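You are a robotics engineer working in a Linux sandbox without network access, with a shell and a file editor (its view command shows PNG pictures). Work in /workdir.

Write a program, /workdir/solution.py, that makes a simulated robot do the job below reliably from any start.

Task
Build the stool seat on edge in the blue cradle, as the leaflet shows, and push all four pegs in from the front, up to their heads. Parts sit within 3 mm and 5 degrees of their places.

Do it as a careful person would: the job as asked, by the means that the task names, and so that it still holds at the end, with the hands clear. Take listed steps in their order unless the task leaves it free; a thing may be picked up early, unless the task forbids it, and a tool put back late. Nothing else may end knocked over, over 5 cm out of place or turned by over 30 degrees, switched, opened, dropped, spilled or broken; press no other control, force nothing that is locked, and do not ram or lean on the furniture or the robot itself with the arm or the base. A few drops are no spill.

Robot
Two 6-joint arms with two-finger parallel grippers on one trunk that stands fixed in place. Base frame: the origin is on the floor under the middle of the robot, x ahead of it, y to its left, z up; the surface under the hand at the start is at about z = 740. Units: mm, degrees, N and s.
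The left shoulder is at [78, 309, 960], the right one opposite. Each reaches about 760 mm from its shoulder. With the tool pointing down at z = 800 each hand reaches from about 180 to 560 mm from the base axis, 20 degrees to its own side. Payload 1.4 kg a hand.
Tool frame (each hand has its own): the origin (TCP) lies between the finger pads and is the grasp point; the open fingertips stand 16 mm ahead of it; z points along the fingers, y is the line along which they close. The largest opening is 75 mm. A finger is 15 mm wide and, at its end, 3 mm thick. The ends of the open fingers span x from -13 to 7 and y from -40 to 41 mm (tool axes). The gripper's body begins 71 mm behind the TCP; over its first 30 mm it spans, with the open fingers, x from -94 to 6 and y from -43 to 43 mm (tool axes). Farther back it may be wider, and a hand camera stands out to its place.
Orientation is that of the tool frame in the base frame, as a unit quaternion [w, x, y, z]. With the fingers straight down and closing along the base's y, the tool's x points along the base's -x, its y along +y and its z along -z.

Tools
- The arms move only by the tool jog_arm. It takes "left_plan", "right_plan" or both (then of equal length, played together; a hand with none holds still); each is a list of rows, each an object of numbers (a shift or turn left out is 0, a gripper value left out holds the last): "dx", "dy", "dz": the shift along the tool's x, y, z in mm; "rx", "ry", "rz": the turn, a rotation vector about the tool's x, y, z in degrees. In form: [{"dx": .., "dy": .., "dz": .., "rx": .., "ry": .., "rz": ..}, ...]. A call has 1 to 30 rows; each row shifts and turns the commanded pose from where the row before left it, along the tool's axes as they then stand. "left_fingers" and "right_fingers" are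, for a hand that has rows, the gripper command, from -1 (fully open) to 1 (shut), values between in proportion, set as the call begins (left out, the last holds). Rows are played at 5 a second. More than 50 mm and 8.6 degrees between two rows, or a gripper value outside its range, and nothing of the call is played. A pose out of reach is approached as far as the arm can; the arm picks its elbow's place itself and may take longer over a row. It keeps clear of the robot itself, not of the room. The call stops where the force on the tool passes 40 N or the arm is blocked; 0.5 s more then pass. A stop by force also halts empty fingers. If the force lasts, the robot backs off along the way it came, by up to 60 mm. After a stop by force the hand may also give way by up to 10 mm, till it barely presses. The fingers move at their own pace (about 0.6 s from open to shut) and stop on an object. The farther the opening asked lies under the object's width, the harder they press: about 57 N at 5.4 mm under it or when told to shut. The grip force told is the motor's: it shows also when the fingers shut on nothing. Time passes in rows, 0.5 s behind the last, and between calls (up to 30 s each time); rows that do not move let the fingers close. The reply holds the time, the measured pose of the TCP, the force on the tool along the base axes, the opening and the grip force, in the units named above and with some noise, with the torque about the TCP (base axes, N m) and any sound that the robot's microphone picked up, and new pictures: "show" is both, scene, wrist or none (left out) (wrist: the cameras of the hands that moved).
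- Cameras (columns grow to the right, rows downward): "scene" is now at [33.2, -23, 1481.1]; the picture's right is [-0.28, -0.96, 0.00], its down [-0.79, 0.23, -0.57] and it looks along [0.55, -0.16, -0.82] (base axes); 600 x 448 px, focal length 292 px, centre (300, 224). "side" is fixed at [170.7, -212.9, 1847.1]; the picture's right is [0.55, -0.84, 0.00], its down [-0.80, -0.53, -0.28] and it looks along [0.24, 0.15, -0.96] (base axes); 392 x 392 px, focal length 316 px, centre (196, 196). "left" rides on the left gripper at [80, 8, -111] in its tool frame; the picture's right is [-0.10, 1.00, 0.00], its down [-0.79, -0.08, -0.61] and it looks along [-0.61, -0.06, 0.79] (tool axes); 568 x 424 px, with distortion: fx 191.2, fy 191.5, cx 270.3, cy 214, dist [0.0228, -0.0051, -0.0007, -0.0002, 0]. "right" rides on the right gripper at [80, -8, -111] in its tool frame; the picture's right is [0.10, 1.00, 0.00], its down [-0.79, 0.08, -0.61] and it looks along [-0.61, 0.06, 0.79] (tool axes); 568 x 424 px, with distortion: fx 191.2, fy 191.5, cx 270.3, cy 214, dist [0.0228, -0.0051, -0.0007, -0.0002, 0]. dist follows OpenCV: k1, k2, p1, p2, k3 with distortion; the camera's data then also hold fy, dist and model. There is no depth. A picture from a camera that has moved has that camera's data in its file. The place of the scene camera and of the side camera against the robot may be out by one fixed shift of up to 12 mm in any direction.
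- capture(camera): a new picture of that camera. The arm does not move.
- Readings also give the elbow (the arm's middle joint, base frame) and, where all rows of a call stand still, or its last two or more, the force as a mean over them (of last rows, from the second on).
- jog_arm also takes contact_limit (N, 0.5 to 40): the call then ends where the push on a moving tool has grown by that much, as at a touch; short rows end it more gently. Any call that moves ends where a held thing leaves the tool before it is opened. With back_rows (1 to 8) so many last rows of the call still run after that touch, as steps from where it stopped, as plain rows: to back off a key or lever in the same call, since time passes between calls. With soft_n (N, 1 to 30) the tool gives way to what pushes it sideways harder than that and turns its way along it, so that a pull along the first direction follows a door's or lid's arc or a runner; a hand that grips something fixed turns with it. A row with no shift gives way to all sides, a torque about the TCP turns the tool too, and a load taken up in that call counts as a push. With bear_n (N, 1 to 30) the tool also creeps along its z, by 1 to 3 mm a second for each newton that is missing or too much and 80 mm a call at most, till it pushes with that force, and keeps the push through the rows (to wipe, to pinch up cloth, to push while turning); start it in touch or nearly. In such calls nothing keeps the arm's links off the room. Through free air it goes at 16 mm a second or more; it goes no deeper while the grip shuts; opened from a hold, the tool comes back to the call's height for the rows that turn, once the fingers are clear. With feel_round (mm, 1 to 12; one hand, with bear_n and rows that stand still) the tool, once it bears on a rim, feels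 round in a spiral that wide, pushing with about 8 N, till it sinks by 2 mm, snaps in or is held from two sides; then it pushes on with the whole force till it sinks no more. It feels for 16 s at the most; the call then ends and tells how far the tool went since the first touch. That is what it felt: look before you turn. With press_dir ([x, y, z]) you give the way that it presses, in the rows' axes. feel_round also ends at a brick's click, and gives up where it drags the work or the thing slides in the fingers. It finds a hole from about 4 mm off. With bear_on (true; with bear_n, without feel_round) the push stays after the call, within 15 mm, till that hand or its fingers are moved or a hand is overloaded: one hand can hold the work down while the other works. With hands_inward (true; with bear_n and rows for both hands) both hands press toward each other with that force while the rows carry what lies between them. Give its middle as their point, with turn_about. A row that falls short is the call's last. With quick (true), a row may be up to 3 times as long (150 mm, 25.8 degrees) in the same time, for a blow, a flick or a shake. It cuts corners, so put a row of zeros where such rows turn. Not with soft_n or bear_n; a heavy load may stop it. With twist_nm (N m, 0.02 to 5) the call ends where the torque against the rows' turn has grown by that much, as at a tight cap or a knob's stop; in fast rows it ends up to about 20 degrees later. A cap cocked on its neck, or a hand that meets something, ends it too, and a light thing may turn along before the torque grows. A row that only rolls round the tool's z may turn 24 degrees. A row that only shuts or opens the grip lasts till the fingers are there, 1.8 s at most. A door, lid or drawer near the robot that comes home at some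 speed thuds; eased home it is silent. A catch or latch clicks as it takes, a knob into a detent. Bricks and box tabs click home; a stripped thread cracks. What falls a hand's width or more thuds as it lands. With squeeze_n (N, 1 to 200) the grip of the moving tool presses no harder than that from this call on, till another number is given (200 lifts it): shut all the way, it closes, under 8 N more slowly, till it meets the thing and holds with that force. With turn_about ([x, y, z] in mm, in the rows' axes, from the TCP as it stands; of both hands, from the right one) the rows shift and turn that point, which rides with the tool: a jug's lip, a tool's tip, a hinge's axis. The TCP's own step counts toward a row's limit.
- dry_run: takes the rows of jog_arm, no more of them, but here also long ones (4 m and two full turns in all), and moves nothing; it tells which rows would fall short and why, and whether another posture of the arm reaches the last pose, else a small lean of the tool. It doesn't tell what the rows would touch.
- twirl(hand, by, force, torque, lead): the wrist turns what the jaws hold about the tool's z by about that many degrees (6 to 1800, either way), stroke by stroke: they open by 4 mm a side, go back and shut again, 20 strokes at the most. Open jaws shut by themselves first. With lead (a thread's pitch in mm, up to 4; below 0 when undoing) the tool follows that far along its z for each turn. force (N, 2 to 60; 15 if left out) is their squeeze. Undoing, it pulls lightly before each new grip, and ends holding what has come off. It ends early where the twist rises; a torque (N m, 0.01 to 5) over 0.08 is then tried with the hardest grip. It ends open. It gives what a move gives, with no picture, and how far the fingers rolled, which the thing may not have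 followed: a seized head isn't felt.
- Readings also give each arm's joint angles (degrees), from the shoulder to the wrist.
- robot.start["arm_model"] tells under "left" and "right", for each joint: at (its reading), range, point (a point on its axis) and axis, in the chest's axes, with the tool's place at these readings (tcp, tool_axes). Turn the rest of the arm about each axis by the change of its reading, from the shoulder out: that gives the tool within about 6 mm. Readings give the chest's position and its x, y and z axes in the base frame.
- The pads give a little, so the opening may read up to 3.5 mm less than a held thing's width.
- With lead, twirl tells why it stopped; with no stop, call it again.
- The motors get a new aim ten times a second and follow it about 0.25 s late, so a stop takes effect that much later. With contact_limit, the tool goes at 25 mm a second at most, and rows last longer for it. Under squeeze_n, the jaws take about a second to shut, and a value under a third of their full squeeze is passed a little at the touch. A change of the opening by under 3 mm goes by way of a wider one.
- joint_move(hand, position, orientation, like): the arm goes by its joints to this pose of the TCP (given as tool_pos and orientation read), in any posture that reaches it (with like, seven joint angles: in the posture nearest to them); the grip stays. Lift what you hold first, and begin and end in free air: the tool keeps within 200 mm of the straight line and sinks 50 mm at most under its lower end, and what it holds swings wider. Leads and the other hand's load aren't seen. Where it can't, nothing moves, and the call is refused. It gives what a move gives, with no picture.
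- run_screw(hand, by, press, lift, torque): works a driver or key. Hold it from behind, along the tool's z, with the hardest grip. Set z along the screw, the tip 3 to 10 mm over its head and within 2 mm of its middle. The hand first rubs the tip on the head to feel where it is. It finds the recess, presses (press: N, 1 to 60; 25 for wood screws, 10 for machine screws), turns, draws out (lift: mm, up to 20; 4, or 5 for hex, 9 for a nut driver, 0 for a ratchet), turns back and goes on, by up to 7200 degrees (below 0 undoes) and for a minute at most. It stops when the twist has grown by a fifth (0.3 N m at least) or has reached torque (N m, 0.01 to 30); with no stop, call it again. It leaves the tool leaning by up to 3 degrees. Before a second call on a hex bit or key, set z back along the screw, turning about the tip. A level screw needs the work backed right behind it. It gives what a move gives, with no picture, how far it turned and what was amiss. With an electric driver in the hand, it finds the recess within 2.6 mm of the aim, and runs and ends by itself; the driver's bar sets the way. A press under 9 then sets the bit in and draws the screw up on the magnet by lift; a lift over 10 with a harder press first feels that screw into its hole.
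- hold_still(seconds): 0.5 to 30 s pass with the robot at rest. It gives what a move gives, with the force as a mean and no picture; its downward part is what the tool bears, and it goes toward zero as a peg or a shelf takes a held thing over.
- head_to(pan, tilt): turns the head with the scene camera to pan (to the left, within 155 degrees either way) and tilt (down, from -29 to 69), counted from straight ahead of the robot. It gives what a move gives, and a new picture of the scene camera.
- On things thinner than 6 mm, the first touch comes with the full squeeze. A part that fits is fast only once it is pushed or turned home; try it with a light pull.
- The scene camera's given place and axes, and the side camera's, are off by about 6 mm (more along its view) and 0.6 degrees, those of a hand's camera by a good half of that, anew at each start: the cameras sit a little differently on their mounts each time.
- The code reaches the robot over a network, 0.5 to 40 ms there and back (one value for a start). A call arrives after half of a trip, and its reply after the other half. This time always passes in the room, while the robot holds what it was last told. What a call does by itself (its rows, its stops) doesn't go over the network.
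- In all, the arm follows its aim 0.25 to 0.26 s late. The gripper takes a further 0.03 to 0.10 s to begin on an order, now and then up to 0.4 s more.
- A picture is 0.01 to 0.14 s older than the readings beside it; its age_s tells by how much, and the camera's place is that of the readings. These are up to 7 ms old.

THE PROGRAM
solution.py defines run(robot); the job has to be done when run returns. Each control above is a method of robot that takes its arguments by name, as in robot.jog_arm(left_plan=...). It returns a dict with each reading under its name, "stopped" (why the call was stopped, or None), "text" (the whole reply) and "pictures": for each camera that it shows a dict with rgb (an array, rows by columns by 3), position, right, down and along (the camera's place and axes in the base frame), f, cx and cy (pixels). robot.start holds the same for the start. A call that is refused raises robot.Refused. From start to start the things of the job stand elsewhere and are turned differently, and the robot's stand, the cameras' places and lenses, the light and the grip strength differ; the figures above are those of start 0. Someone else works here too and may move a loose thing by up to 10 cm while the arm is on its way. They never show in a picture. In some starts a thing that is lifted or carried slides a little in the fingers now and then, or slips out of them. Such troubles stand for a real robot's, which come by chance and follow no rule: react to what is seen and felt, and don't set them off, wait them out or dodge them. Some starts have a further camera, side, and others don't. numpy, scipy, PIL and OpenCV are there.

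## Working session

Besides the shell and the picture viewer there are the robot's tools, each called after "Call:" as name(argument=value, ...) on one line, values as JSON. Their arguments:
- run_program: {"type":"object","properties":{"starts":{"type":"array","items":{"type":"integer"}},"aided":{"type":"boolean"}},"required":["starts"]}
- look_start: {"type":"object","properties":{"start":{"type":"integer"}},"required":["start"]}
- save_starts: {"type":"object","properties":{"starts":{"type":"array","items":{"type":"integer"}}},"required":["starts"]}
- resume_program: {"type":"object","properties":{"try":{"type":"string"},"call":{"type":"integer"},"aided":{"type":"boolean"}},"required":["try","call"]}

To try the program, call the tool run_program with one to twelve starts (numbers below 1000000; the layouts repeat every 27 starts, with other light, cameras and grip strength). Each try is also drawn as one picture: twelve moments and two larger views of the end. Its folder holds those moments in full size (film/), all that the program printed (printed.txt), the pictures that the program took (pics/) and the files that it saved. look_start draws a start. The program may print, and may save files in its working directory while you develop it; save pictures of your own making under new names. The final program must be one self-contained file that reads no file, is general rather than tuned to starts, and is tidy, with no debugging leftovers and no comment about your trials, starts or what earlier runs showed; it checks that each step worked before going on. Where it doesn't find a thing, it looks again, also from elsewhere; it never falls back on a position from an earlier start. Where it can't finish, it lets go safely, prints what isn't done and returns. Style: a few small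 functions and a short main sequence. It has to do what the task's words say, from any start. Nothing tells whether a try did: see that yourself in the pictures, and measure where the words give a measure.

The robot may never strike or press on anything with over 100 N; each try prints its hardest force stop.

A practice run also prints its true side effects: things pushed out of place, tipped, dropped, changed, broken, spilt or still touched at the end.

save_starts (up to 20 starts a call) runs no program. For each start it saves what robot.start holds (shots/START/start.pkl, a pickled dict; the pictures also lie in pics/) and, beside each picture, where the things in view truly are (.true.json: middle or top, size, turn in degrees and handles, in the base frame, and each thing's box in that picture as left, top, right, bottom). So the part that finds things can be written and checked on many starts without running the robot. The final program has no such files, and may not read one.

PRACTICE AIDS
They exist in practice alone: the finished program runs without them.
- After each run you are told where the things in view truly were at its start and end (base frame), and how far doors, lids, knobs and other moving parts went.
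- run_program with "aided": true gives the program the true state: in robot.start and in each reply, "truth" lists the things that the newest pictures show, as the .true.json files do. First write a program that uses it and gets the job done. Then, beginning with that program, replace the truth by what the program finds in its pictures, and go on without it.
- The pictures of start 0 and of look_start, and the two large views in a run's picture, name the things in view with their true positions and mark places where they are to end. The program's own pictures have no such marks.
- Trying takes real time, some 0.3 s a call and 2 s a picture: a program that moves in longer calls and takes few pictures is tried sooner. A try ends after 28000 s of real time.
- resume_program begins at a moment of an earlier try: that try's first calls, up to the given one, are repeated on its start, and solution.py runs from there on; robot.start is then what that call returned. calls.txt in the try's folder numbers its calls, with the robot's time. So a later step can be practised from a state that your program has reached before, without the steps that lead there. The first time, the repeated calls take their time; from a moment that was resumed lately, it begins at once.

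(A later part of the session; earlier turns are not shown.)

Call:
run_program(starts=[97,98,99,100,101,102,103,104,105,117,111,138], aided=true)

```text
start 97: the program ran to its end; ended at 1024 s after 404 calls; force stops 0; side effects: none; picture: runs/056_start97/film.png
truly, at the start (base frame, mm): seat slat middle [391.0, 277.0, 859.0], turned -86.0 degrees; seat slat middle [471.0, 283.0, 859.0], turned -86.0 degrees; seat slat middle [551.0, 289.0, 859.0], turned -86.0 degrees; mortised rail middle [594.0, -362.0, 764.0], turned -14.0 degrees; square peg middle [429.0, 170.0, 756.0], turned -86.0 degrees; square peg middle [460.0, -294.0, 756.0], turned -90.0 degrees; mortised rail middle [430.0, -450.0, 764.0], turned -178.0 degrees; square peg middle [529.0, 177.0, 756.0], turned -86.0 degrees; square peg middle [560.0, -294.0, 756.0], turned -90.0 degrees; parts board middle [509.0, -359.0, 744.0], turned -90.0 degrees; parts board middle [474.0, 238.0, 759.0], turned -86.0 degrees
truly, at the end (base frame, mm): seat slat middle [508.0, 2.0, 884.0], turned -90.0 degrees; seat slat middle [508.0, -70.0, 884.0], turned -90.0 degrees; seat slat middle [508.0, -142.0, 884.0], turned -90.0 degrees; mortised rail middle [508.0, -71.0, 979.0], turned 90.0 degrees; square peg middle [496.0, -142.0, 979.0], turned -90.0 degrees; square peg middle [496.0, 2.0, 789.0], turned -90.0 degrees; mortised rail middle [508.0, -70.0, 789.0], turned -90.0 degrees; square peg middle [496.0, -142.0, 789.0], turned -90.0 degrees; square peg middle [496.0, 2.0, 979.0], turned -90.0 degrees; parts board middle [509.0, -359.0, 744.0], turned -90.0 degrees; parts board middle [474.0, 238.0, 759.0], turned -86.0 degrees
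survey 3 p0.37 p0.39 p0.60 p0.73 r0.49 r0.68 s0.43 s0.65 s0.68
br 0.5; ls 1.6; ms -0.6; rs -0.3; tr -0.4; left peg of the top rail: the part is not where it was
survey 3 p0.57 p0.67 p0.71 p0.71
lptr 3.6; lptr -0.3; rptr 5.7; rptr 0.3; lpbr 7.0; lpbr 0.5; rpbr 5.9; rpbr 0.1; The seat is built and all four pegs are home.

start 98: the program ran to its end; ended at 988 s after 373 calls; force stops 0; side effects: none; picture: runs/056_start98/film.png
truly, at the start (base frame, mm): seat slat middle [415.0, 297.0, 859.0], turned -75.0 degrees; seat slat middle [492.0, 318.0, 859.0], turned -75.0 degrees; seat slat middle [570.0, 339.0, 859.0], turned -75.0 degrees; mortised rail middle [452.0, -278.0, 764.0], turned -173.0 degrees; square peg middle [473.0, 199.0, 756.0], turned -75.0 degrees; square peg middle [457.0, -226.0, 756.0], turned -91.0 degrees; mortised rail middle [545.0, -405.0, 763.0], turned -31.0 degrees; square peg middle [569.0, 225.0, 756.0], turned -75.0 degrees; square peg middle [557.0, -228.0, 756.0], turned -91.0 degrees; parts board middle [505.0, -292.0, 744.0], turned -91.0 degrees; parts board middle [504.0, 275.0, 759.0], turned -75.0 degrees
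truly, at the end (base frame, mm): seat slat middle [508.0, 52.0, 884.0], turned -90.0 degrees; seat slat middle [508.0, -20.0, 884.0], turned -90.0 degrees; seat slat middle [508.0, -92.0, 884.0], turned -90.0 degrees; mortised rail middle [508.0, -20.0, 979.0], turned -90.0 degrees; square peg middle [496.0, 52.0, 979.0], turned -90.0 degrees; square peg middle [496.0, -92.0, 789.0], turned -90.0 degrees; mortised rail middle [508.0, -20.0, 789.0], turned 90.0 degrees; square peg middle [496.0, 52.0, 789.0], turned -90.0 degrees; square peg middle [496.0, -92.0, 979.0], turned -90.0 degrees; parts board middle [503.0, 275.0, 759.0], turned -75.0 degrees; parts board middle [505.0, -292.0, 744.0], turned -91.0 degrees
survey 3 p0.34 p0.37 p0.47 p0.66 r0.52 r0.64 s0.39 s0.58 s0.70
bottom rail: the part is not where it was
survey 3 p0.32 p0.34 p0.34 p0.52 r0.32 r0.65 s0.41 s0.55 s0.65
br -1.3; ls 2.3; ms 0.3; rs 0.7; tr -1.0; lptr 7.0; lptr 0.2; rptr 7.0; rptr 0.6; lpbr 6.8; lpbr 1.3; rpbr 6.4; rpbr 1.5; The seat is built and all four pegs are home.

start 99: the program ran to its end; ended at 1249 s after 489 calls; force stops 0; side effects: none; picture: runs/056_start99/film.png
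truly, at the start (base frame, mm): seat slat middle [430.0, 323.0, 859.0], turned -100.0 degrees; seat slat middle [509.0, 309.0, 859.0], turned -100.0 degrees; seat slat middle [587.0, 294.0, 859.0], turned -100.0 degrees; mortised rail middle [521.0, -300.0, 764.0], turned 1.0 degrees; square peg middle [440.0, 210.0, 756.0], turned -100.0 degrees; square peg middle [471.0, -231.0, 756.0], turned -89.0 degrees; mortised rail middle [506.0, -437.0, 762.0], turned -64.0 degrees; square peg middle [538.0, 191.0, 756.0], turned -100.0 degrees; square peg middle [571.0, -230.0, 756.0], turned -89.0 degrees; parts board middle [521.0, -295.0, 744.0], turned -89.0 degrees; parts board middle [500.0, 265.0, 759.0], turned -100.0 degrees
truly, at the end (base frame, mm): seat slat middle [508.0, 53.0, 884.0], turned -90.0 degrees; seat slat middle [508.0, -19.0, 884.0], turned -90.0 degrees; seat slat middle [508.0, -91.0, 884.0], turned -90.0 degrees; mortised rail middle [508.0, -19.0, 979.0], turned 90.0 degrees; square peg middle [496.0, -92.0, 789.0], turned -88.0 degrees; square peg middle [496.0, -91.0, 979.0], turned -90.0 degrees; mortised rail middle [508.0, -19.0, 789.0], turned 90.0 degrees; square peg middle [496.0, 53.0, 789.0], turned -90.0 degrees; square peg middle [496.0, 53.0, 979.0], turned -90.0 degrees; parts board middle [500.0, 265.0, 759.0], turned -100.0 degrees; parts board middle [521.0, -295.0, 744.0], turned -89.0 degrees
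survey 3 p0.47 p0.51 p0.52 p0.63 r0.72 r0.78 s0.52 s0.55 s0.65
br 0.3; ls 1.1; middle slat: the cradle has been moved
ms 0.5; survey 3 p0.47 p0.57 p0.59 p0.64 r0.80 s0.61
rs 0.0; tr -0.3; left peg of the top rail: the part did not go in
lptr 7.9; lptr -0.7; survey 5 p0.48 p0.67 p0.71
rptr 4.3; rptr -0.0; lpbr 5.0; lpbr 1.2; rpbr 5.7; rpbr 0.3; The seat is built and all four pegs are home.

start 100: the program ran to its end; ended at 1047 s after 429 calls; force stops 0; side effects: none; picture: runs/056_start100/film.png
truly, at the start (base frame, mm): seat slat middle [383.0, 252.0, 859.0], turned -84.0 degrees; seat slat middle [463.0, 260.0, 859.0], turned -84.0 degrees; seat slat middle [542.0, 268.0, 859.0], turned -84.0 degrees; mortised rail middle [375.0, -211.0, 763.0], turned 73.0 degrees; square peg middle [424.0, 146.0, 756.0], turned -84.0 degrees; square peg middle [442.0, -274.0, 756.0], turned -96.0 degrees; mortised rail middle [451.0, -494.0, 760.0], turned -37.0 degrees; square peg middle [524.0, 156.0, 756.0], turned -84.0 degrees; square peg middle [542.0, -283.0, 756.0], turned -96.0 degrees; seat cradle middle [507.0, -70.0, 770.0], turned -90.0 degrees; parts board middle [467.0, 215.0, 759.0], turned -84.0 degrees; parts board middle [485.0, -343.0, 744.0], turned -96.0 degrees
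truly, at the end (base frame, mm): seat slat middle [508.0, 2.0, 884.0], turned -90.0 degrees; seat slat middle [508.0, -70.0, 884.0], turned -90.0 degrees; seat slat middle [508.0, -142.0, 884.0], turned -90.0 degrees; mortised rail middle [508.0, -69.0, 979.0], turned 90.0 degrees; square peg middle [490.0, 2.0, 978.0], turned -89.0 degrees; square peg middle [496.0, -142.0, 789.0], turned -90.0 degrees; mortised rail middle [508.0, -70.0, 789.0], turned 90.0 degrees; square peg middle [496.0, 2.0, 789.0], turned -90.0 degrees; square peg middle [496.0, -141.0, 979.0], turned -90.0 degrees; parts board middle [485.0, -343.0, 744.0], turned -96.0 degrees; parts board middle [467.0, 215.0, 759.0], turned -84.0 degrees
survey 3 p0.42 p0.44 p0.47 p0.67 r0.57 r0.72 s0.51 s0.59 s0.64
br 0.3; ls -0.3; ms -0.4; rs 0.1; top rail: the part did not go in
tr -0.9; survey 3 p0.40 p0.40 p0.45 p0.52
lptr 3.6; lptr -0.9; rptr 14.9; rptr -0.8; lpbr 3.6; lpbr 1.0; rpbr 4.8; rpbr 1.4; The seat is built and all four pegs are home.

start 101: the program ran to its end; ended at 1026 s after 413 calls; force stops 0; side effects: none; picture: runs/056_start101/film.png
truly, at the start (base frame, mm): seat slat middle [427.0, 336.0, 859.0], turned -99.0 degrees; seat slat middle [507.0, 324.0, 859.0], turned -99.0 degrees; seat slat middle [586.0, 312.0, 859.0], turned -99.0 degrees; mortised rail middle [383.0, -270.0, 764.0], turned 93.0 degrees; square peg middle [441.0, 223.0, 756.0], turned -99.0 degrees; square peg middle [462.0, -230.0, 756.0], turned -89.0 degrees; mortised rail middle [480.0, -461.0, 755.0], turned 26.0 degrees; square peg middle [540.0, 208.0, 756.0], turned -99.0 degrees; square peg middle [562.0, -228.0, 756.0], turned -89.0 degrees; parts board middle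 [500.0, 280.0, 759.0], turned -99.0 degrees; parts board middle [513.0, -294.0, 744.0], turned -89.0 degrees
truly, at the end (base frame, mm): seat slat middle [508.0, 51.0, 884.0], turned -90.0 degrees; seat slat middle [508.0, -21.0, 884.0], turned -90.0 degrees; seat slat middle [509.0, -93.0, 884.0], turned -90.0 degrees; mortised rail middle [508.0, -21.0, 979.0], turned 90.0 degrees; square peg middle [497.0, -93.0, 789.0], turned -90.0 degrees; square peg middle [497.0, -93.0, 979.0], turned -90.0 degrees; mortised rail middle [508.0, -21.0, 789.0], turned 90.0 degrees; square peg middle [496.0, 51.0, 789.0], turned -90.0 degrees; square peg middle [496.0, 51.0, 979.0], turned -90.0 degrees; parts board middle [513.0, -294.0, 744.0], turned -89.0 degrees; parts board middle [508.0, 261.0, 759.0], turned -98.0 degrees
survey 3 p0.52 p0.56 p0.71 p0.73 r0.59 r0.61 s0.54 s0.61 s0.69
br 0.2; ls 0.9; ms -0.0; rs 2.5; tr 0.1; lptr 4.6; lptr -0.5; rptr 3.8; rptr -0.2; left peg of the bottom rail: the part is not where it was
survey 3 p0.50 p0.59
lpbr 5.1; lpbr 0.7; rpbr 3.7; rpbr 0.5; The seat is built and all four pegs are home.

start 102: the program ran to its end; ended at 1013 s after 393 calls; force stops 0; side effects: none; picture: runs/056_start102/film.png
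truly, at the start (base frame, mm): seat slat middle [388.0, 399.0, 859.0], turned -81.0 degrees; seat slat middle [468.0, 411.0, 859.0], turned -81.0 degrees; seat slat middle [547.0, 423.0, 859.0], turned -81.0 degrees; mortised rail middle [521.0, -254.0, 764.0], turned -16.0 degrees; square peg middle [435.0, 295.0, 756.0], turned -81.0 degrees; square peg middle [492.0, -173.0, 756.0], turned -106.0 degrees; mortised rail middle [451.0, -302.0, 764.0], turned -21.0 degrees; square peg middle [534.0, 310.0, 756.0], turned -81.0 degrees; square peg middle [588.0, -200.0, 756.0], turned -106.0 degrees; parts board middle [474.0, 367.0, 759.0], turned -81.0 degrees; parts board middle [522.0, -249.0, 744.0], turned -106.0 degrees
truly, at the end (base frame, mm): seat slat middle [508.0, 152.0, 884.0], turned -90.0 degrees; seat slat middle [508.0, 80.0, 884.0], turned -90.0 degrees; seat slat middle [508.0, 8.0, 884.0], turned -90.0 degrees; mortised rail middle [508.0, 80.0, 789.0], turned 90.0 degrees; square peg middle [496.0, 9.0, 789.0], turned -90.0 degrees; square peg middle [497.0, 152.0, 789.0], turned -90.0 degrees; mortised rail middle [508.0, 80.0, 979.0], turned 90.0 degrees; square peg middle [496.0, 152.0, 979.0], turned -90.0 degrees; square peg middle [496.0, 9.0, 979.0], turned -90.0 degrees; parts board middle [474.0, 367.0, 759.0], turned -81.0 degrees; parts board middle [523.0, -249.0, 744.0], turned -106.0 degrees
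survey 3 p0.44 p0.45 p0.48 p0.58 r0.74 r0.79 s0.53 s0.53 s0.55
br 0.5; ls 2.7; ms 0.8; rs 0.5; tr -0.3; lptr 7.7; lptr 0.2; rptr 5.2; rptr 0.7; lpbr 5.1; lpbr 0.4; rpbr 4.8; rpbr 0.5; The seat is built and all four pegs are home.

start 103: the program ran to its end; ended at 936 s after 375 calls; force stops 0; side effects: none; picture: runs/056_start103/film.png
truly, at the start (base frame, mm): seat slat middle [466.0, 386.0, 859.0], turned -93.0 degrees; seat slat middle [546.0, 382.0, 859.0], turned -93.0 degrees; seat slat middle [626.0, 378.0, 859.0], turned -93.0 degrees; mortised rail middle [620.0, -229.0, 764.0], turned -173.0 degrees; square peg middle [491.0, 275.0, 756.0], turned -93.0 degrees; square peg middle [452.0, -209.0, 756.0], turned -83.0 degrees; mortised rail middle [563.0, -350.0, 764.0], turned 7.0 degrees; square peg middle [590.0, 270.0, 756.0], turned -93.0 degrees; square peg middle [551.0, -197.0, 756.0], turned -83.0 degrees; parts board middle [509.0, -268.0, 744.0], turned -83.0 degrees; parts board middle [543.0, 337.0, 759.0], turned -93.0 degrees
truly, at the end (base frame, mm): seat slat middle [508.0, 102.0, 884.0], turned -90.0 degrees; seat slat middle [508.0, 30.0, 884.0], turned -90.0 degrees; seat slat middle [508.0, -42.0, 884.0], turned -90.0 degrees; mortised rail middle [508.0, 30.0, 979.0], turned -90.0 degrees; square peg middle [496.0, 102.0, 789.0], turned -90.0 degrees; square peg middle [496.0, -42.0, 789.0], turned -90.0 degrees; mortised rail middle [508.0, 30.0, 789.0], turned 90.0 degrees; square peg middle [496.0, 102.0, 979.0], turned -90.0 degrees; square peg middle [496.0, -41.0, 979.0], turned -90.0 degrees; parts board middle [543.0, 337.0, 759.0], turned -93.0 degrees; parts board middle [509.0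, -267.0, 744.0], turned -83.0 degrees
survey 3 p0.43 p0.50 p0.53 p0.61 r0.55 r0.71 s0.48 s0.52 s0.56
br 0.3; ls -0.1; ms 2.1; rs 0.5; tr 0.9; lptr 7.0; lptr 0.3; rptr 3.9; rptr -0.3; lpbr 5.2; lpbr 1.0; rpbr 7.7; rpbr 0.7; The seat is built and all four pegs are home.

start 104: the program ran to its end; ended at 952 s after 380 calls; force stops 0; side effects: none; picture: runs/056_start104/film.png
truly, at the start (base frame, mm): seat slat middle [435.0, 323.0, 859.0], turned -79.0 degrees; seat slat middle [514.0, 338.0, 859.0], turned -79.0 degrees; seat slat middle [592.0, 354.0, 859.0], turned -79.0 degrees; mortised rail middle [509.0, -340.0, 764.0], turned -11.0 degrees; square peg middle [487.0, 221.0, 756.0], turned -79.0 degrees; square peg middle [474.0, -261.0, 756.0], turned -101.0 degrees; mortised rail middle [433.0, -385.0, 764.0], turned -18.0 degrees; square peg middle [585.0, 240.0, 756.0], turned -79.0 degrees; square peg middle [572.0, -281.0, 756.0], turned -101.0 degrees; parts board middle [510.0, -335.0, 744.0], turned -101.0 degrees; parts board middle [523.0, 294.0, 759.0], turned -79.0 degrees
truly, at the end (base frame, mm): seat slat middle [508.0, 52.0, 884.0], turned -90.0 degrees; seat slat middle [508.0, -20.0, 884.0], turned -90.0 degrees; seat slat middle [508.0, -92.0, 884.0], turned -90.0 degrees; mortised rail middle [508.0, -20.0, 979.0], turned 90.0 degrees; square peg middle [496.0, 53.0, 979.0], turned -90.0 degrees; square peg middle [496.0, -92.0, 789.0], turned -90.0 degrees; mortised rail middle [508.0, -20.0, 789.0], turned 90.0 degrees; square peg middle [496.0, 53.0, 789.0], turned -90.0 degrees; square peg middle [496.0, -92.0, 979.0], turned -90.0 degrees; parts board middle [510.0, -335.0, 744.0], turned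 -101.0 degrees; parts board middle [527.0, 281.0, 759.0], turned -79.0 degrees
survey 3 p0.44 p0.45 p0.54 p0.57 r0.67 r0.74 s0.57 s0.62 s0.65
br 0.4; ls 0.4; ms 1.1; rs 0.5; tr 1.6; left peg of the top rail: the part is not where it was
survey 3 p0.42 p0.54 p0.61 p0.62
lptr 7.2; lptr 0.2; rptr 3.6; rptr 0.4; lpbr 5.6; lpbr 0.8; rpbr 7.5; rpbr 0.8; The seat is built and all four pegs are home.

start 105: the program ran to its end; ended at 1078 s after 384 calls; force stops 0; side effects: none; picture: runs/056_start105/film.png
truly, at the start (base frame, mm): seat slat middle [401.0, 310.0, 859.0], turned -76.0 degrees; seat slat middle [478.0, 330.0, 859.0], turned -76.0 degrees; seat slat middle [556.0, 350.0, 859.0], turned -76.0 degrees; mortised rail middle [482.0, -342.0, 764.0], turned -3.0 degrees; square peg middle [458.0, 211.0, 756.0], turned -76.0 degrees; square peg middle [436.0, -270.0, 756.0], turned -93.0 degrees; mortised rail middle [466.0, -437.0, 764.0], turned 161.0 degrees; square peg middle [555.0, 236.0, 756.0], turned -76.0 degrees; square peg middle [536.0, -275.0, 756.0], turned -93.0 degrees; seat cradle middle [507.0, -20.0, 770.0], turned -90.0 degrees; parts board middle [482.0, -337.0, 744.0], turned -93.0 degrees; parts board middle [489.0, 286.0, 759.0], turned -76.0 degrees
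truly, at the end (base frame, mm): seat slat middle [508.0, 52.0, 884.0], turned -90.0 degrees; seat slat middle [509.0, -20.0, 884.0], turned -90.0 degrees; seat slat middle [509.0, -92.0, 884.0], turned -90.0 degrees; mortised rail middle [508.0, -20.0, 979.0], turned 90.0 degrees; square peg middle [496.0, 52.0, 789.0], turned -90.0 degrees; square peg middle [497.0, -92.0, 979.0], turned -90.0 degrees; mortised rail middle [509.0, -20.0, 789.0], turned -90.0 degrees; square peg middle [497.0, -92.0, 789.0], turned -89.0 degrees; square peg middle [496.0, 53.0, 979.0], turned -90.0 degrees; parts board middle [482.0, -337.0, 744.0], turned -93.0 degrees; parts board middle [488.0, 286.0, 759.0], turned -75.0 degrees
survey 7 p0.53 p0.54 p0.63 r0.79 r0.82 s0.59 s0.62 s0.68
br 0.3; ls 1.8; ms 1.5; rs 1.2; tr 0.1; lptr 5.1; lptr 0.7; rptr 3.6; rptr 0.2; lpbr 3.6; lpbr 1.3; right peg of the bottom rail: no such part is within reach
survey 3 p0.46
rpbr 6.4; rpbr 0.5; The seat is built and all four pegs are home.

start 117: the program ran to its end; ended at 1061 s after 443 calls; force stops 0; side effects: none; picture: runs/056_start117/film.png
truly, at the start (base frame, mm): seat slat middle [460.0, 286.0, 859.0], turned -95.0 degrees; seat slat middle [540.0, 279.0, 859.0], turned -95.0 degrees; seat slat middle [619.0, 273.0, 859.0], turned -95.0 degrees; mortised rail middle [507.0, -342.0, 764.0], turned 0.0 degrees; square peg middle [481.0, 174.0, 756.0], turned -95.0 degrees; square peg middle [458.0, -272.0, 756.0], turned -90.0 degrees; mortised rail middle [507.0, -410.0, 764.0], turned 0.0 degrees; square peg middle [580.0, 165.0, 756.0], turned -95.0 degrees; square peg middle [558.0, -272.0, 756.0], turned -90.0 degrees; seat cradle middle [557.0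, -70.0, 770.0], turned -90.0 degrees; parts board middle [507.0, -337.0, 744.0], turned -90.0 degrees; parts board middle [536.0, 235.0, 759.0], turned -95.0 degrees
truly, at the end (base frame, mm): seat slat middle [558.0, 2.0, 884.0], turned -90.0 degrees; seat slat middle [558.0, -70.0, 884.0], turned -90.0 degrees; seat slat middle [558.0, -142.0, 884.0], turned -90.0 degrees; mortised rail middle [558.0, -70.0, 979.0], turned 90.0 degrees; square peg middle [546.0, 2.0, 789.0], turned -90.0 degrees; square peg middle [546.0, -142.0, 789.0], turned -90.0 degrees; mortised rail middle [558.0, -70.0, 789.0], turned 90.0 degrees; square peg middle [546.0, 2.0, 979.0], turned -90.0 degrees; square peg middle [546.0, -142.0, 979.0], turned -90.0 degrees; parts board middle [507.0, -337.0, 744.0], turned -90.0 degrees; parts board middle [535.0, 235.0, 759.0], turned -95.0 degrees
survey 3 p0.33 p0.35 p0.49 p0.72 r0.60 r0.78 s0.53 s0.61 s0.67
br 0.3; ls -0.6; ms 0.3; rs 0.4; tr -0.8; lptr 3.6; lptr 0.2; rptr 5.9; rptr -0.3; lpbr 7.4; lpbr 0.8; rpbr 4.3; rpbr 0.8; The seat is built and all four pegs are home.

start 111: the program ran to its end; ended at 1712 s after 597 calls; force stops 0; side effects: none; picture: runs/056_start111/film.png
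truly, at the start (base frame, mm): seat slat middle [512.0, -15.0, 859.0], turned -135.0 degrees; seat slat middle [569.0, -72.0, 859.0], turned -135.0 degrees; seat slat middle [625.0, -128.0, 859.0], turned -135.0 degrees; mortised rail middle [116.0, -720.0, 755.0], turned -52.0 degrees; square peg middle [456.0, -114.0, 756.0], turned -135.0 degrees; square peg middle [199.0, -451.0, 756.0], turned -133.0 degrees; mortised rail middle [355.0, -548.0, 764.0], turned -120.0 degrees; square peg middle [527.0, -185.0, 756.0], turned -135.0 degrees; square peg middle [272.0, -518.0, 756.0], turned -133.0 degrees; seat cradle middle [380.0, -337.0, 770.0], turned -135.0 degrees; parts board middle [191.0, -532.0, 744.0], turned -133.0 degrees; seat leaflet middle [585.0, -542.0, 873.0], turned -135.0 degrees; parts board middle [537.0, -104.0, 759.0], turned -135.0 degrees
truly, at the end (base frame, mm): seat slat middle [438.0, -293.0, 884.0], turned -136.0 degrees; seat slat middle [387.0, -343.0, 884.0], turned -136.0 degrees; seat slat middle [336.0, -394.0, 884.0], turned -136.0 degrees; mortised rail middle [387.0, -344.0, 789.0], turned 44.0 degrees; square peg middle [429.0, -285.0, 979.0], turned -135.0 degrees; square peg middle [327.0, -386.0, 789.0], turned -136.0 degrees; mortised rail middle [387.0, -343.0, 979.0], turned 44.0 degrees; square peg middle [327.0, -385.0, 979.0], turned -136.0 degrees; square peg middle [430.0, -285.0, 789.0], turned -135.0 degrees; parts board middle [191.0, -532.0, 744.0], turned -133.0 degrees; seat cradle middle [386.0, -344.0, 770.0], turned -136.0 degrees; seat leaflet middle [585.0, -542.0, 873.0], turned -135.0 degrees
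survey 3 p0.44 p0.46 p0.51 p0.54 r0.42 r0.58 s0.50 s0.57 s0.62
br -2.2; ls 0.2; ms 2.7; rs 0.9; tr -0.0; lptr 4.1; lptr 0.0; rptr 3.6; rptr 1.5; lpbr 6.5; left peg of the bottom rail: the cradle has been moved
lpbr 0.7; survey 3 p0.40
right peg of the bottom rail: the part cannot be lined up
right peg of the bottom rail: the cradle has been moved
rpbr 7.3; right peg of the bottom rail: the cradle has been moved
survey 7
right peg of the bottom rail: the part is not to be seen in its joint
rpbr 0.4; The seat is built and all four pegs are home.

start 138: the program ran to its end; ended at 1419 s after 530 calls; force stops 0; side effects: none; picture: runs/056_start138/film.png
truly, at the start (base frame, mm): seat slat middle [512.0, -15.0, 859.0], turned -135.0 degrees; seat slat middle [569.0, -72.0, 859.0], turned -135.0 degrees; seat slat middle [625.0, -128.0, 859.0], turned -135.0 degrees; mortised rail middle [116.0, -720.0, 755.0], turned -52.0 degrees; square peg middle [456.0, -114.0, 756.0], turned -135.0 degrees; square peg middle [199.0, -451.0, 756.0], turned -133.0 degrees; mortised rail middle [355.0, -548.0, 764.0], turned -120.0 degrees; square peg middle [527.0, -185.0, 756.0], turned -135.0 degrees; square peg middle [272.0, -518.0, 756.0], turned -133.0 degrees; seat cradle middle [380.0, -337.0, 770.0], turned -135.0 degrees; parts board middle [191.0, -532.0, 744.0], turned -133.0 degrees; seat leaflet middle [585.0, -542.0, 873.0], turned -135.0 degrees
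truly, at the end (base frame, mm): seat slat middle [432.0, -287.0, 884.0], turned -135.0 degrees; seat slat middle [381.0, -337.0, 884.0], turned -135.0 degrees; seat slat middle [330.0, -388.0, 884.0], turned -135.0 degrees; mortised rail middle [381.0, -337.0, 789.0], turned 45.0 degrees; square peg middle [321.0, -380.0, 979.0], turned -135.0 degrees; square peg middle [348.0, -183.0, 747.0], turned -13.0 degrees; mortised rail middle [381.0, -337.0, 979.0], turned 45.0 degrees; square peg middle [424.0, -278.0, 979.0], turned -135.0 degrees; square peg middle [424.0, -278.0, 789.0], turned -135.0 degrees; parts board middle [190.0, -533.0, 744.0], turned -133.0 degrees; seat cradle middle [380.0, -337.0, 770.0], turned -135.0 degrees; seat leaflet middle [585.0, -542.0, 873.0], turned -135.0 degrees
survey 5 p0.47 p0.51 p0.56 p0.64 r0.50 r0.65 s0.56 s0.56 s0.62
br 1.1; ls 0.1; ms -0.4; rs 0.5; tr 0.5; lptr 4.8; lptr -0.5; rptr 6.2; rptr -0.4; lpbr 4.9; lpbr -1.6; right peg of the bottom rail: the part cannot be lined up
right peg of the bottom rail: the part cannot be lined up
right peg of the bottom rail: the part cannot be lined up
right peg of the bottom rail: the part cannot be lined up
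right peg of the bottom rail: the part cannot be lined up
right peg of the bottom rail: the part cannot be lined up
Not done: right peg of the bottom rail.
```

```bash
cd /workdir && cat src/a_geometry.py src/b_shapes.py src/c_tracker.py
```

```text
"""Builds the stool seat on edge in the cradle: rail, three slats, top rail, four pegs.

Every part is found and tracked by fitting the edges of its model to the camera pictures. The
arms are soft and their readings inexact, so each arm is calibrated on the cradle as it works,
and every part is lined up by sight before it is pushed home. Units: mm, degrees, N.
"""
import contextlib
import functools
import itertools

import cv2
import numpy as np
from numpy.linalg import inv, norm, solve
from scipy.ndimage import gaussian_filter
from scipy.spatial import ConvexHull, cKDTree
from scipy.spatial.transform import Rotation

RNG = np.random.default_rng(0)
EYE = np.eye(4)
UP = np.array([0., 0., 1.])
SIDES = (-1, 1)


class Setback(Exception):
    """A step did not work out; the job goes on from what the cameras then show."""


# ---------------------------------------------------------------- poses

def pose(position=(0, 0, 0), axes=EYE[:3, :3]):
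    T = np.eye(4)
    T[:3, :3], T[:3, 3] = axes, position
    return T


def twist(v):
    """The pose of a shift v[:3] and a rotation vector v[3:]."""
    return pose(v[:3], cv2.Rodrigues(np.radians(np.array(v[3:], float)))[0])


def untwist(T):
    return np.r_[T[:3, 3], Rotation.from_matrix(T[:3, :3]).as_rotvec(degrees=True)]


def shift(x=0, y=0, z=0):
    return pose((x, y, z))


def turn(x=0, y=0, z=0):
    return twist((0, 0, 0, x, y, z))


def apply(T, points):
    return np.asarray(points, float) @ T[:3, :3].T + T[:3, 3]


def adjoint(T):
    """Turns small twists in the frame T into twists in the frame that T is given in."""
    A = np.zeros((6, 6))
    A[:3, :3] = A[3:, 3:] = T[:3, :3]
    A[:3, 3:] = np.radians(np.cross(T[:3, 3], T[:3, :3].T).T)
    return A


def spread(*sigmas):
    """The covariance of a twist, from six deviations or one for shifts and one for turns."""
    return np.diag(np.repeat(np.square(sigmas, dtype=float), 6 // len(sigmas)))


def box(x0, x1, y0, y1, z0, z1):
    return list(itertools.product((x0, x1), (y0, y1), (z0, z1)))


# ---------------------------------------------------------------- models of the things

class Shape:
    """Convex solids and flat marks, with points sampled along their edges."""

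    def __init__(self, solids, marks=(), spacing=2.5):
        solids = [np.array(corners, float) for corners in solids]
        self.bounds = [(v.min(0), v.max(0)) for v in solids]
        self.hulls, edges = [], []
        for v in solids:
            planes = ConvexHull(v).equations
            planes = planes[np.unique(planes.round(4) + 0., axis=0, return_index=True)[1]]
            on = np.abs(v @ planes[:, :3].T + planes[:, 3]) < 1e-3
            self.hulls.append(planes)
            edges += [(v[i], v[j], planes[on[i] & on[j]]) for i in range(len(v)) for j in range(i)
                      if (on[i] & on[j]).sum() == 2]
        for line, normal in marks:
            line, plane = np.array(line, float), np.r_[normal, -np.dot(normal, line[0])]
            edges += [(a, b, np.array([plane, plane])) for a, b in zip(line, line[1:])]
        samples = [(a + (b - a) * (k + .5) / n, (b - a) / n, faces, number)
                   for number, (a, b, faces) in enumerate(edges)
                   for n in [int(norm(b - a) / spacing)] for k in range(n)]
        self.points, self.steps, self.faces, self.edge = map(np.array, zip(*samples))
        self.size = norm(self.points, axis=1).max()
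        bend = (self.faces[:, 0, :3] * self.faces[:, 1, :3]).sum(1)
        self.blunt = (bend > .5) & (bend < .9999)

    @property
    def core(self):
        """Some points well inside the main solid."""
        low, high = self.bounds[0]
        return (low + high) / 2 + (high - low) * np.array(list(itertools.product((-.3, .3), (-.4, -.15, .15, .4), (-.3, .3))))

    def holds(self, points):
        return np.any([(points @ planes[:, :3].T + planes[:, 3] < 0).all(1) for planes in self.hulls], 0)

    def hides(self, eye, points):
        """Which of the points the solids hide from the eye."""
        result = np.zeros(len(points), bool)
        for planes in self.hulls:
            rate = (points - eye) @ planes[:, :3].T + 1e-9
            t = -(planes[:, :3] @ eye + planes[:, 3] + .3) / rate
            result |= np.where(rate < 0, t, 0).max(1) < np.where(rate > 0, t, 1).min(1).clip(None, 1)
        return result


def opening(axis, level, centre, half):
    """The rim of a rectangular hole in the face that lies at that level along the axis."""
    rim = np.array([(-1, -1), (1, -1), (1, 1), (-1, 1), (-1, -1)]) * half + centre
    return np.insert(rim.astype(float), axis, level, axis=1), np.sign(level) * np.eye(3)[axis]


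def tapered(axis, *sections):
    """The corners of a bar along the axis; a section is its level and two half widths."""
    return [np.insert(np.array([a * u, b * v], float), axis, level)
            for level, u, v in sections for a in SIDES for b in SIDES]


def cradle_solids():
    solids = [box(-70.3, 66.8, -140, 140, 3.4, 20.1), box(-23.8, 28.3, -135, 135, 20.1, 33.2)]
    for s in SIDES:
        solids.append([(x, s * y, z) for y in (40.4, 110.8) for x, z in
                       ((12.9, 33.2), (23.2, 33.2), (23.2, 60), (15.9, 60), (12.9, 57))])
        solids.append([(x, s * y, z) for x in (-19.6, 19.8) for y, z in
                       ((116.2, 33.2), (133.6, 33.2), (133.6, 50), (120.3, 50), (116.2, 47))])
        solids.append([(x, s * y, z) for y in (98.4, 114.7) for x, z in
                       ((-13, 33.2), (-23.1, 33.2), (-23.1, 41), (-15.1, 41), (-13, 39))])
    return solids


# In the cradle's axes: x from the front to the back, y along the rails, z up.
PITCH = 72
CRADLE = Shape(cradle_solids(), spacing=3)
RAIL = Shape([box(-12, 12, -115, 115, -15, 15)],
             [opening(2, 15 * s, (0, y), (4.25, 15.25)) for s in SIDES for y in (-PITCH, 0, PITCH)]
             + [opening(0, 12 * s, (y, 0), (3.4, 3.4)) for s in SIDES for y in (-PITCH, PITCH)], 2)
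SLAT_SOLIDS = [box(-6.8, 6.8, -26.8, 26.8, -79.5, 79.5),
               *(tapered(2, (79.5 * s, 4, 15), (106 * s, 4, 15), (109 * s, 2.25, 13.25)) for s in SIDES)]
SLAT_HOLES = [opening(0, 4 * s, (0, z), (3.65, 3.65)) for s in SIDES for z in (-95, 95)]
SOCKET_SOLID = box(-21, 21, -32, 32, -110, -81)
SLAT, SOCKET = Shape(SLAT_SOLIDS, SLAT_HOLES, 1.5), Shape([SOCKET_SOLID])
STORED_SLAT = Shape([*SLAT_SOLIDS[::2], SOCKET_SOLID], SLAT_HOLES[1::2])
PEG = Shape([box(-22.5, -.7, -6.55, 6.55, -6.55, 6.55), tapered(0, (-.7, 3, 3), (19.5, 3, 3), (22.5, 1.5, 1.5))],
            spacing=1)
FLIPS = [EYE, turn(x=180), turn(y=180), turn(z=180)]
SYMMETRIES = {RAIL: FLIPS, SLAT: FLIPS, PEG: [turn(x=a) for a in (0, 90, 180, 270)]}

# In the tool's axes; a finger's y counts from its pad.
FINGER_OUTLINE = np.array([(-62, 3.7, -40), (-6.5, -.5, 14), (6.9, .2, 16), (4, 5.1, 13),
                           (4, 6.35, -2), (3, 13.2, -18), (2, 25.8, -45)])
FINGER_SECTIONS = np.array([(16, -12, 7, 3), (-2, -26, 6, 6.5), (-45, -66, 3, 26), (-68, -86, 2, 31)])
FINGERS = [Shape([[(x, s * y, z) for z, x0, x1, thick in FINGER_SECTIONS for x in (x0, x1) for y in (0, thick)]],
                 spacing=20) for s in SIDES]
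PALM = Shape([box(-94, 6, -45, 45, -101, -62), box(-76, -12, -32, 32, -170, -101)], spacing=20)


# ---------------------------------------------------------------- fitting models to pictures

def sharpened(image):
    """The picture, crisped up as far as it takes to give all cameras about the same sharpness."""
    def slopes(picture, blur):
        return np.hypot(*np.gradient(cv2.GaussianBlur(picture.mean(2), (0, 0), blur)))

    detail, broad, fine = image - cv2.GaussianBlur(image, (0, 0), 1.3), slopes(image, 2), slopes(image, .5)
    edges = (broad > np.percentile(broad, 95)) & (fine >= .9 * cv2.dilate(fine, np.ones((3, 3))))
    return (image + float(np.clip(2.4 * (2.8 - np.median(fine[edges] / broad[edges])), 0, 2.5)) * detail).clip(0)


class View:
    """A picture, its camera's pose T and the bodies that are known to block its sight."""

    def __init__(self, picture):
        self.image = sharpened(picture['rgb'].astype(np.float32) / 255)
        self.raw = picture['rgb']  #dbg
        axes = np.column_stack([picture[key] for key in ('right', 'down', 'along')])
        self.T = pose(picture['position'], Rotation.from_matrix(axes).as_matrix())
        self.focal = np.array([picture['f'], picture.get('fy', picture['f'])])
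        self.centre = np.array([picture['cx'], picture['cy']])
        self.distortion = picture.get('dist', [0] * 5)
        self.blockers, self.sightings = [], None

    def project(self, points):
        p = apply(inv(self.T), points)
        depth = np.maximum(p[..., 2], 1e-3)
        x, y = p[..., 0] / depth, p[..., 1] / depth
        k1, k2, p1, p2, k3 = self.distortion
        r = np.minimum(x * x + y * y, 4.5)
        g = 1 + r * (k1 + r * (k2 + r * k3))
        return np.stack([x * g + 2 * p1 * x * y + p2 * (r + 2 * x * x),
                         y * g + 2 * p2 * x * y + p1 * (r + 2 * y * y)], -1) * self.focal + self.centre

    def rays(self, pixels):
        flat = ((pixels - self.centre) / self.focal)[:, None]
        flat = cv2.undistortPoints(flat, np.eye(3), np.array(self.distortion, float))[:, 0]
        return np.c_[flat, np.ones(len(flat))] @ self.T[:3, :3].T

    def grain(self):
        """Per pixel a complex number: twice the direction of the edge there, and up to 1 for its clearness."""
        smooth = cv2.GaussianBlur(self.image, (0, 0), .7)
        down, right = np.gradient(smooth - .5 * smooth.mean(2, keepdims=True), axis=(0, 1))
        field = gaussian_filter(((down - 1j * right) ** 2).sum(2) / (smooth.mean(2) + .05) ** 2, .9)
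        return field / (np.abs(field) + .002)

    def tint(self):
        """Per pixel the logarithms of red over green, of green over blue, and of green."""
        return np.log(cv2.GaussianBlur(self.image, (0, 0), 1) + .002) @ [[1, 0, 0], [-1, 1, 1], [0, -1, 0]]

    def at(self, field, pixels):
        column, row = np.moveaxis(np.rint(pixels * self.frames(pixels)[..., None]).astype(int), -1, 0)
        return field[row, column]

    def frames(self, pixels):
        return ((pixels > 3) & (pixels < np.array(self.image.shape[1::-1]) - 4)).all(-1)


def hidden(eye, points, bodies):
    """Which of the points the bodies hide from the eye."""
    result = np.zeros(len(points), bool)
    for shape, T in bodies:
        back = inv(T)
        result[~result] = shape.hides(apply(back, eye), apply(back, points[~result]))
    return result


def outline(view, bodies, others):
    """The bodies' visible edge points, with their pixels, normals in the picture and weights."""
    eye, found = view.T[:3, 3], []
    for number, (shape, T) in enumerate(bodies):
        facing = shape.faces @ np.r_[apply(inv(T), eye), 1] > 0
        keep = facing.any(1) & ~(facing.all(1) & shape.blunt)
        found.append((apply(T, shape.points[keep]), shape.steps[keep] @ T[:3, :3].T, shape.edge[keep] + 1000 * number))
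    points, steps, edge = map(np.concatenate, zip(*found))
    seen = view.frames(view.project(points))
    seen[seen] = ~hidden(eye, points[seen], [*bodies, *others, *view.blockers])
    points, steps, edge = points[seen], steps[seen], edge[seen]
    pixels = view.project(points)
    along = view.project(points + steps / 2) - view.project(points - steps / 2)
    length = norm(along, axis=1) + 1e-9
    normals, weights = along[:, ::-1] * [-1, 1] / length[:, None], np.minimum(length / 3, 1.3)
    a, b = cKDTree(pixels).query_pairs(4, output_type='ndarray').T
    blurred = ((edge[a] != edge[b]) & (np.abs((normals[a] * normals[b]).sum(1)) > .8)
               & (np.abs(((pixels[a] - pixels[b]) * normals[a]).sum(1)) < 2.2))
    weights[np.r_[a[blurred], b[blurred]]] *= .25
    return points, pixels, normals, weights


def nearest_edges(view, pixels, normals, reach):
    """For each half-pixel offset along each normal: the nearest edge in the picture and its strength."""
    offsets = np.arange(-reach - 1.5, reach + 1.6, .5)
    profile = 0
    for aside in (-1.2, 0, 1.2):
        spots = (pixels + aside * normals[:, ::-1] * [-1, 1])[:, None] + offsets[:, None] * normals[:, None]
        profile += cv2.remap(view.image, spots.astype(np.float32), None, cv2.INTER_CUBIC,
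                             borderMode=cv2.BORDER_REPLICATE) / 3
    change = profile[:, 4:] - profile[:, :-4]
    slope = norm(change - .5 * change.mean(2, keepdims=True), axis=2)
    a, b, c, offsets = slope[:, :-2], slope[:, 1:-1], slope[:, 2:], offsets[3:-3]
    contrast = 14.3 * b / (profile[:, 3:-3].mean(2) + .05)
    peak = (b >= a) & (b > c) & (contrast > .3)
    place = np.where(peak, offsets + .25 * (a - c) / np.minimum(a - 2 * b + c, -1e-9), 1e3)
    strength = np.where(peak, contrast ** 2 / (contrast ** 2 + 1), 0)
    rows, index = np.arange(len(pixels))[:, None], np.arange(len(offsets))
    below = np.maximum.accumulate(np.where(peak, index, 0), 1)
    above = np.minimum.accumulate(np.where(peak, index, index[-1])[:, ::-1], 1)[:, ::-1]
    pull = [strength[rows, i] / (1 + (place[rows, i] - offsets) ** 2) for i in (below, above)]
    best = np.where(pull[0] > pull[1], below, above)
    return place[rows, best], strength[rows, best]


class Fit:
    """The motion that lays bodies on their edges in a view, given its covariance in some frame.

    move: that motion, in the world; twist and cov: the same in the frame, and what is left unsure;
    weight: how much edge should be visible; quality: the share of it that was found.
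    """

    def __init__(self, view, bodies, frame, cov, others=(), guesses=200, start=0):
        basis, u = np.linalg.cholesky(cov), np.zeros(6) + start
        self.quality, self.weight, information = 0, 0, np.eye(6)
        for count, scale in ((guesses, 1), (guesses // 5 + 1, .25), (1, 0), (1, 0)):
            move = frame @ twist(basis @ u) @ inv(frame)
            points, pixels, normals, weights = outline(view, [(s, move @ T) for s, T in bodies], others)
            if len(points) < 8:
                break
            self.weight = weights.sum()
            if count > 1 and len(points) > 400:
                some = RNG.choice(len(points), 400, replace=False)
                points, pixels, normals, weights = points[some], pixels[some], normals[some], weights[some]
            nudged = [view.project(points + .01 * (b[:3] + np.cross(np.radians(b[3:]), points)))
                      for b in (adjoint(shift(*(move @ frame)[:3, 3] - frame[:3, 3]) @ frame) @ basis).T]
            J = 100 * ((np.array(nudged) - pixels) * normals).sum(2).T
            tries = RNG.normal(size=(count, 6)) * scale * (np.arange(count) > 0)[:, None]
            reach = int(np.clip(4 + 2.5 * scale * np.percentile(norm(J, axis=1), 80), 4, 45))
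            u, self.quality, information = descend(u, tries, J, weights, *nearest_edges(view, pixels, normals, reach))
        self.twist, self.cov = basis @ u, basis @ inv(information) @ basis.T
        self.move = frame @ twist(self.twist) @ inv(frame)
        self.found = self.weight > 8 and self.quality > .5


class PartFit(Fit):
    """The fit of one small body, whose apparent size is a poor measure of its distance."""

    def __init__(self, view, shape, T, frame, cov, others, guesses=200):
        depth = np.r_[(view.T - T)[:3, 3] @ frame[:3, :3] * .8 / shape.size, 0, 0, 0]
        total = cov + np.outer(depth, depth)
        super().__init__(view, [(shape, T)], frame, total, others, guesses)
        self.raw = self.move @ T  #dbg
        gain = cov @ inv(total)
        self.twist, self.cov = gain @ self.twist, cov - gain @ (total - self.cov) @ gain.T
        self.T = frame @ twist(self.twist) @ inv(frame) @ T


def descend(u, tries, J, weights, place, strength):
    """Robust least squares from many starting points at once; gives the best of them."""
    rows, middle = np.arange(len(J)), place.shape[1] // 2
    JJ = (J[:, :, None] * J[:, None]).reshape(len(J), -1)
    for width in (4, 3, 2.5, 2, 1.5, 1.2, 1, .8, .8) if len(tries) > 1 else (.8, .7, .6, .6):
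        offsets = tries @ J.T
        i = np.clip(np.rint(2 * offsets) + middle, 0, 2 * middle).astype(int)
        miss = place[rows, i] - offsets
        match = weights * strength[rows, i] / (1 + (miss / width) ** 2)
        w = match / (width ** 2 + miss ** 2)
        information = (w @ JJ).reshape(-1, 6, 6) + np.eye(6)
        tries = tries + solve(information, ((w * miss) @ J - tries - u)[..., None])[..., 0]
    best = np.argmax(match.sum(1) - .5 * ((tries + u) ** 2).sum(1))
    return u + tries[best], match[best].sum() / weights.sum(), information[best]
```

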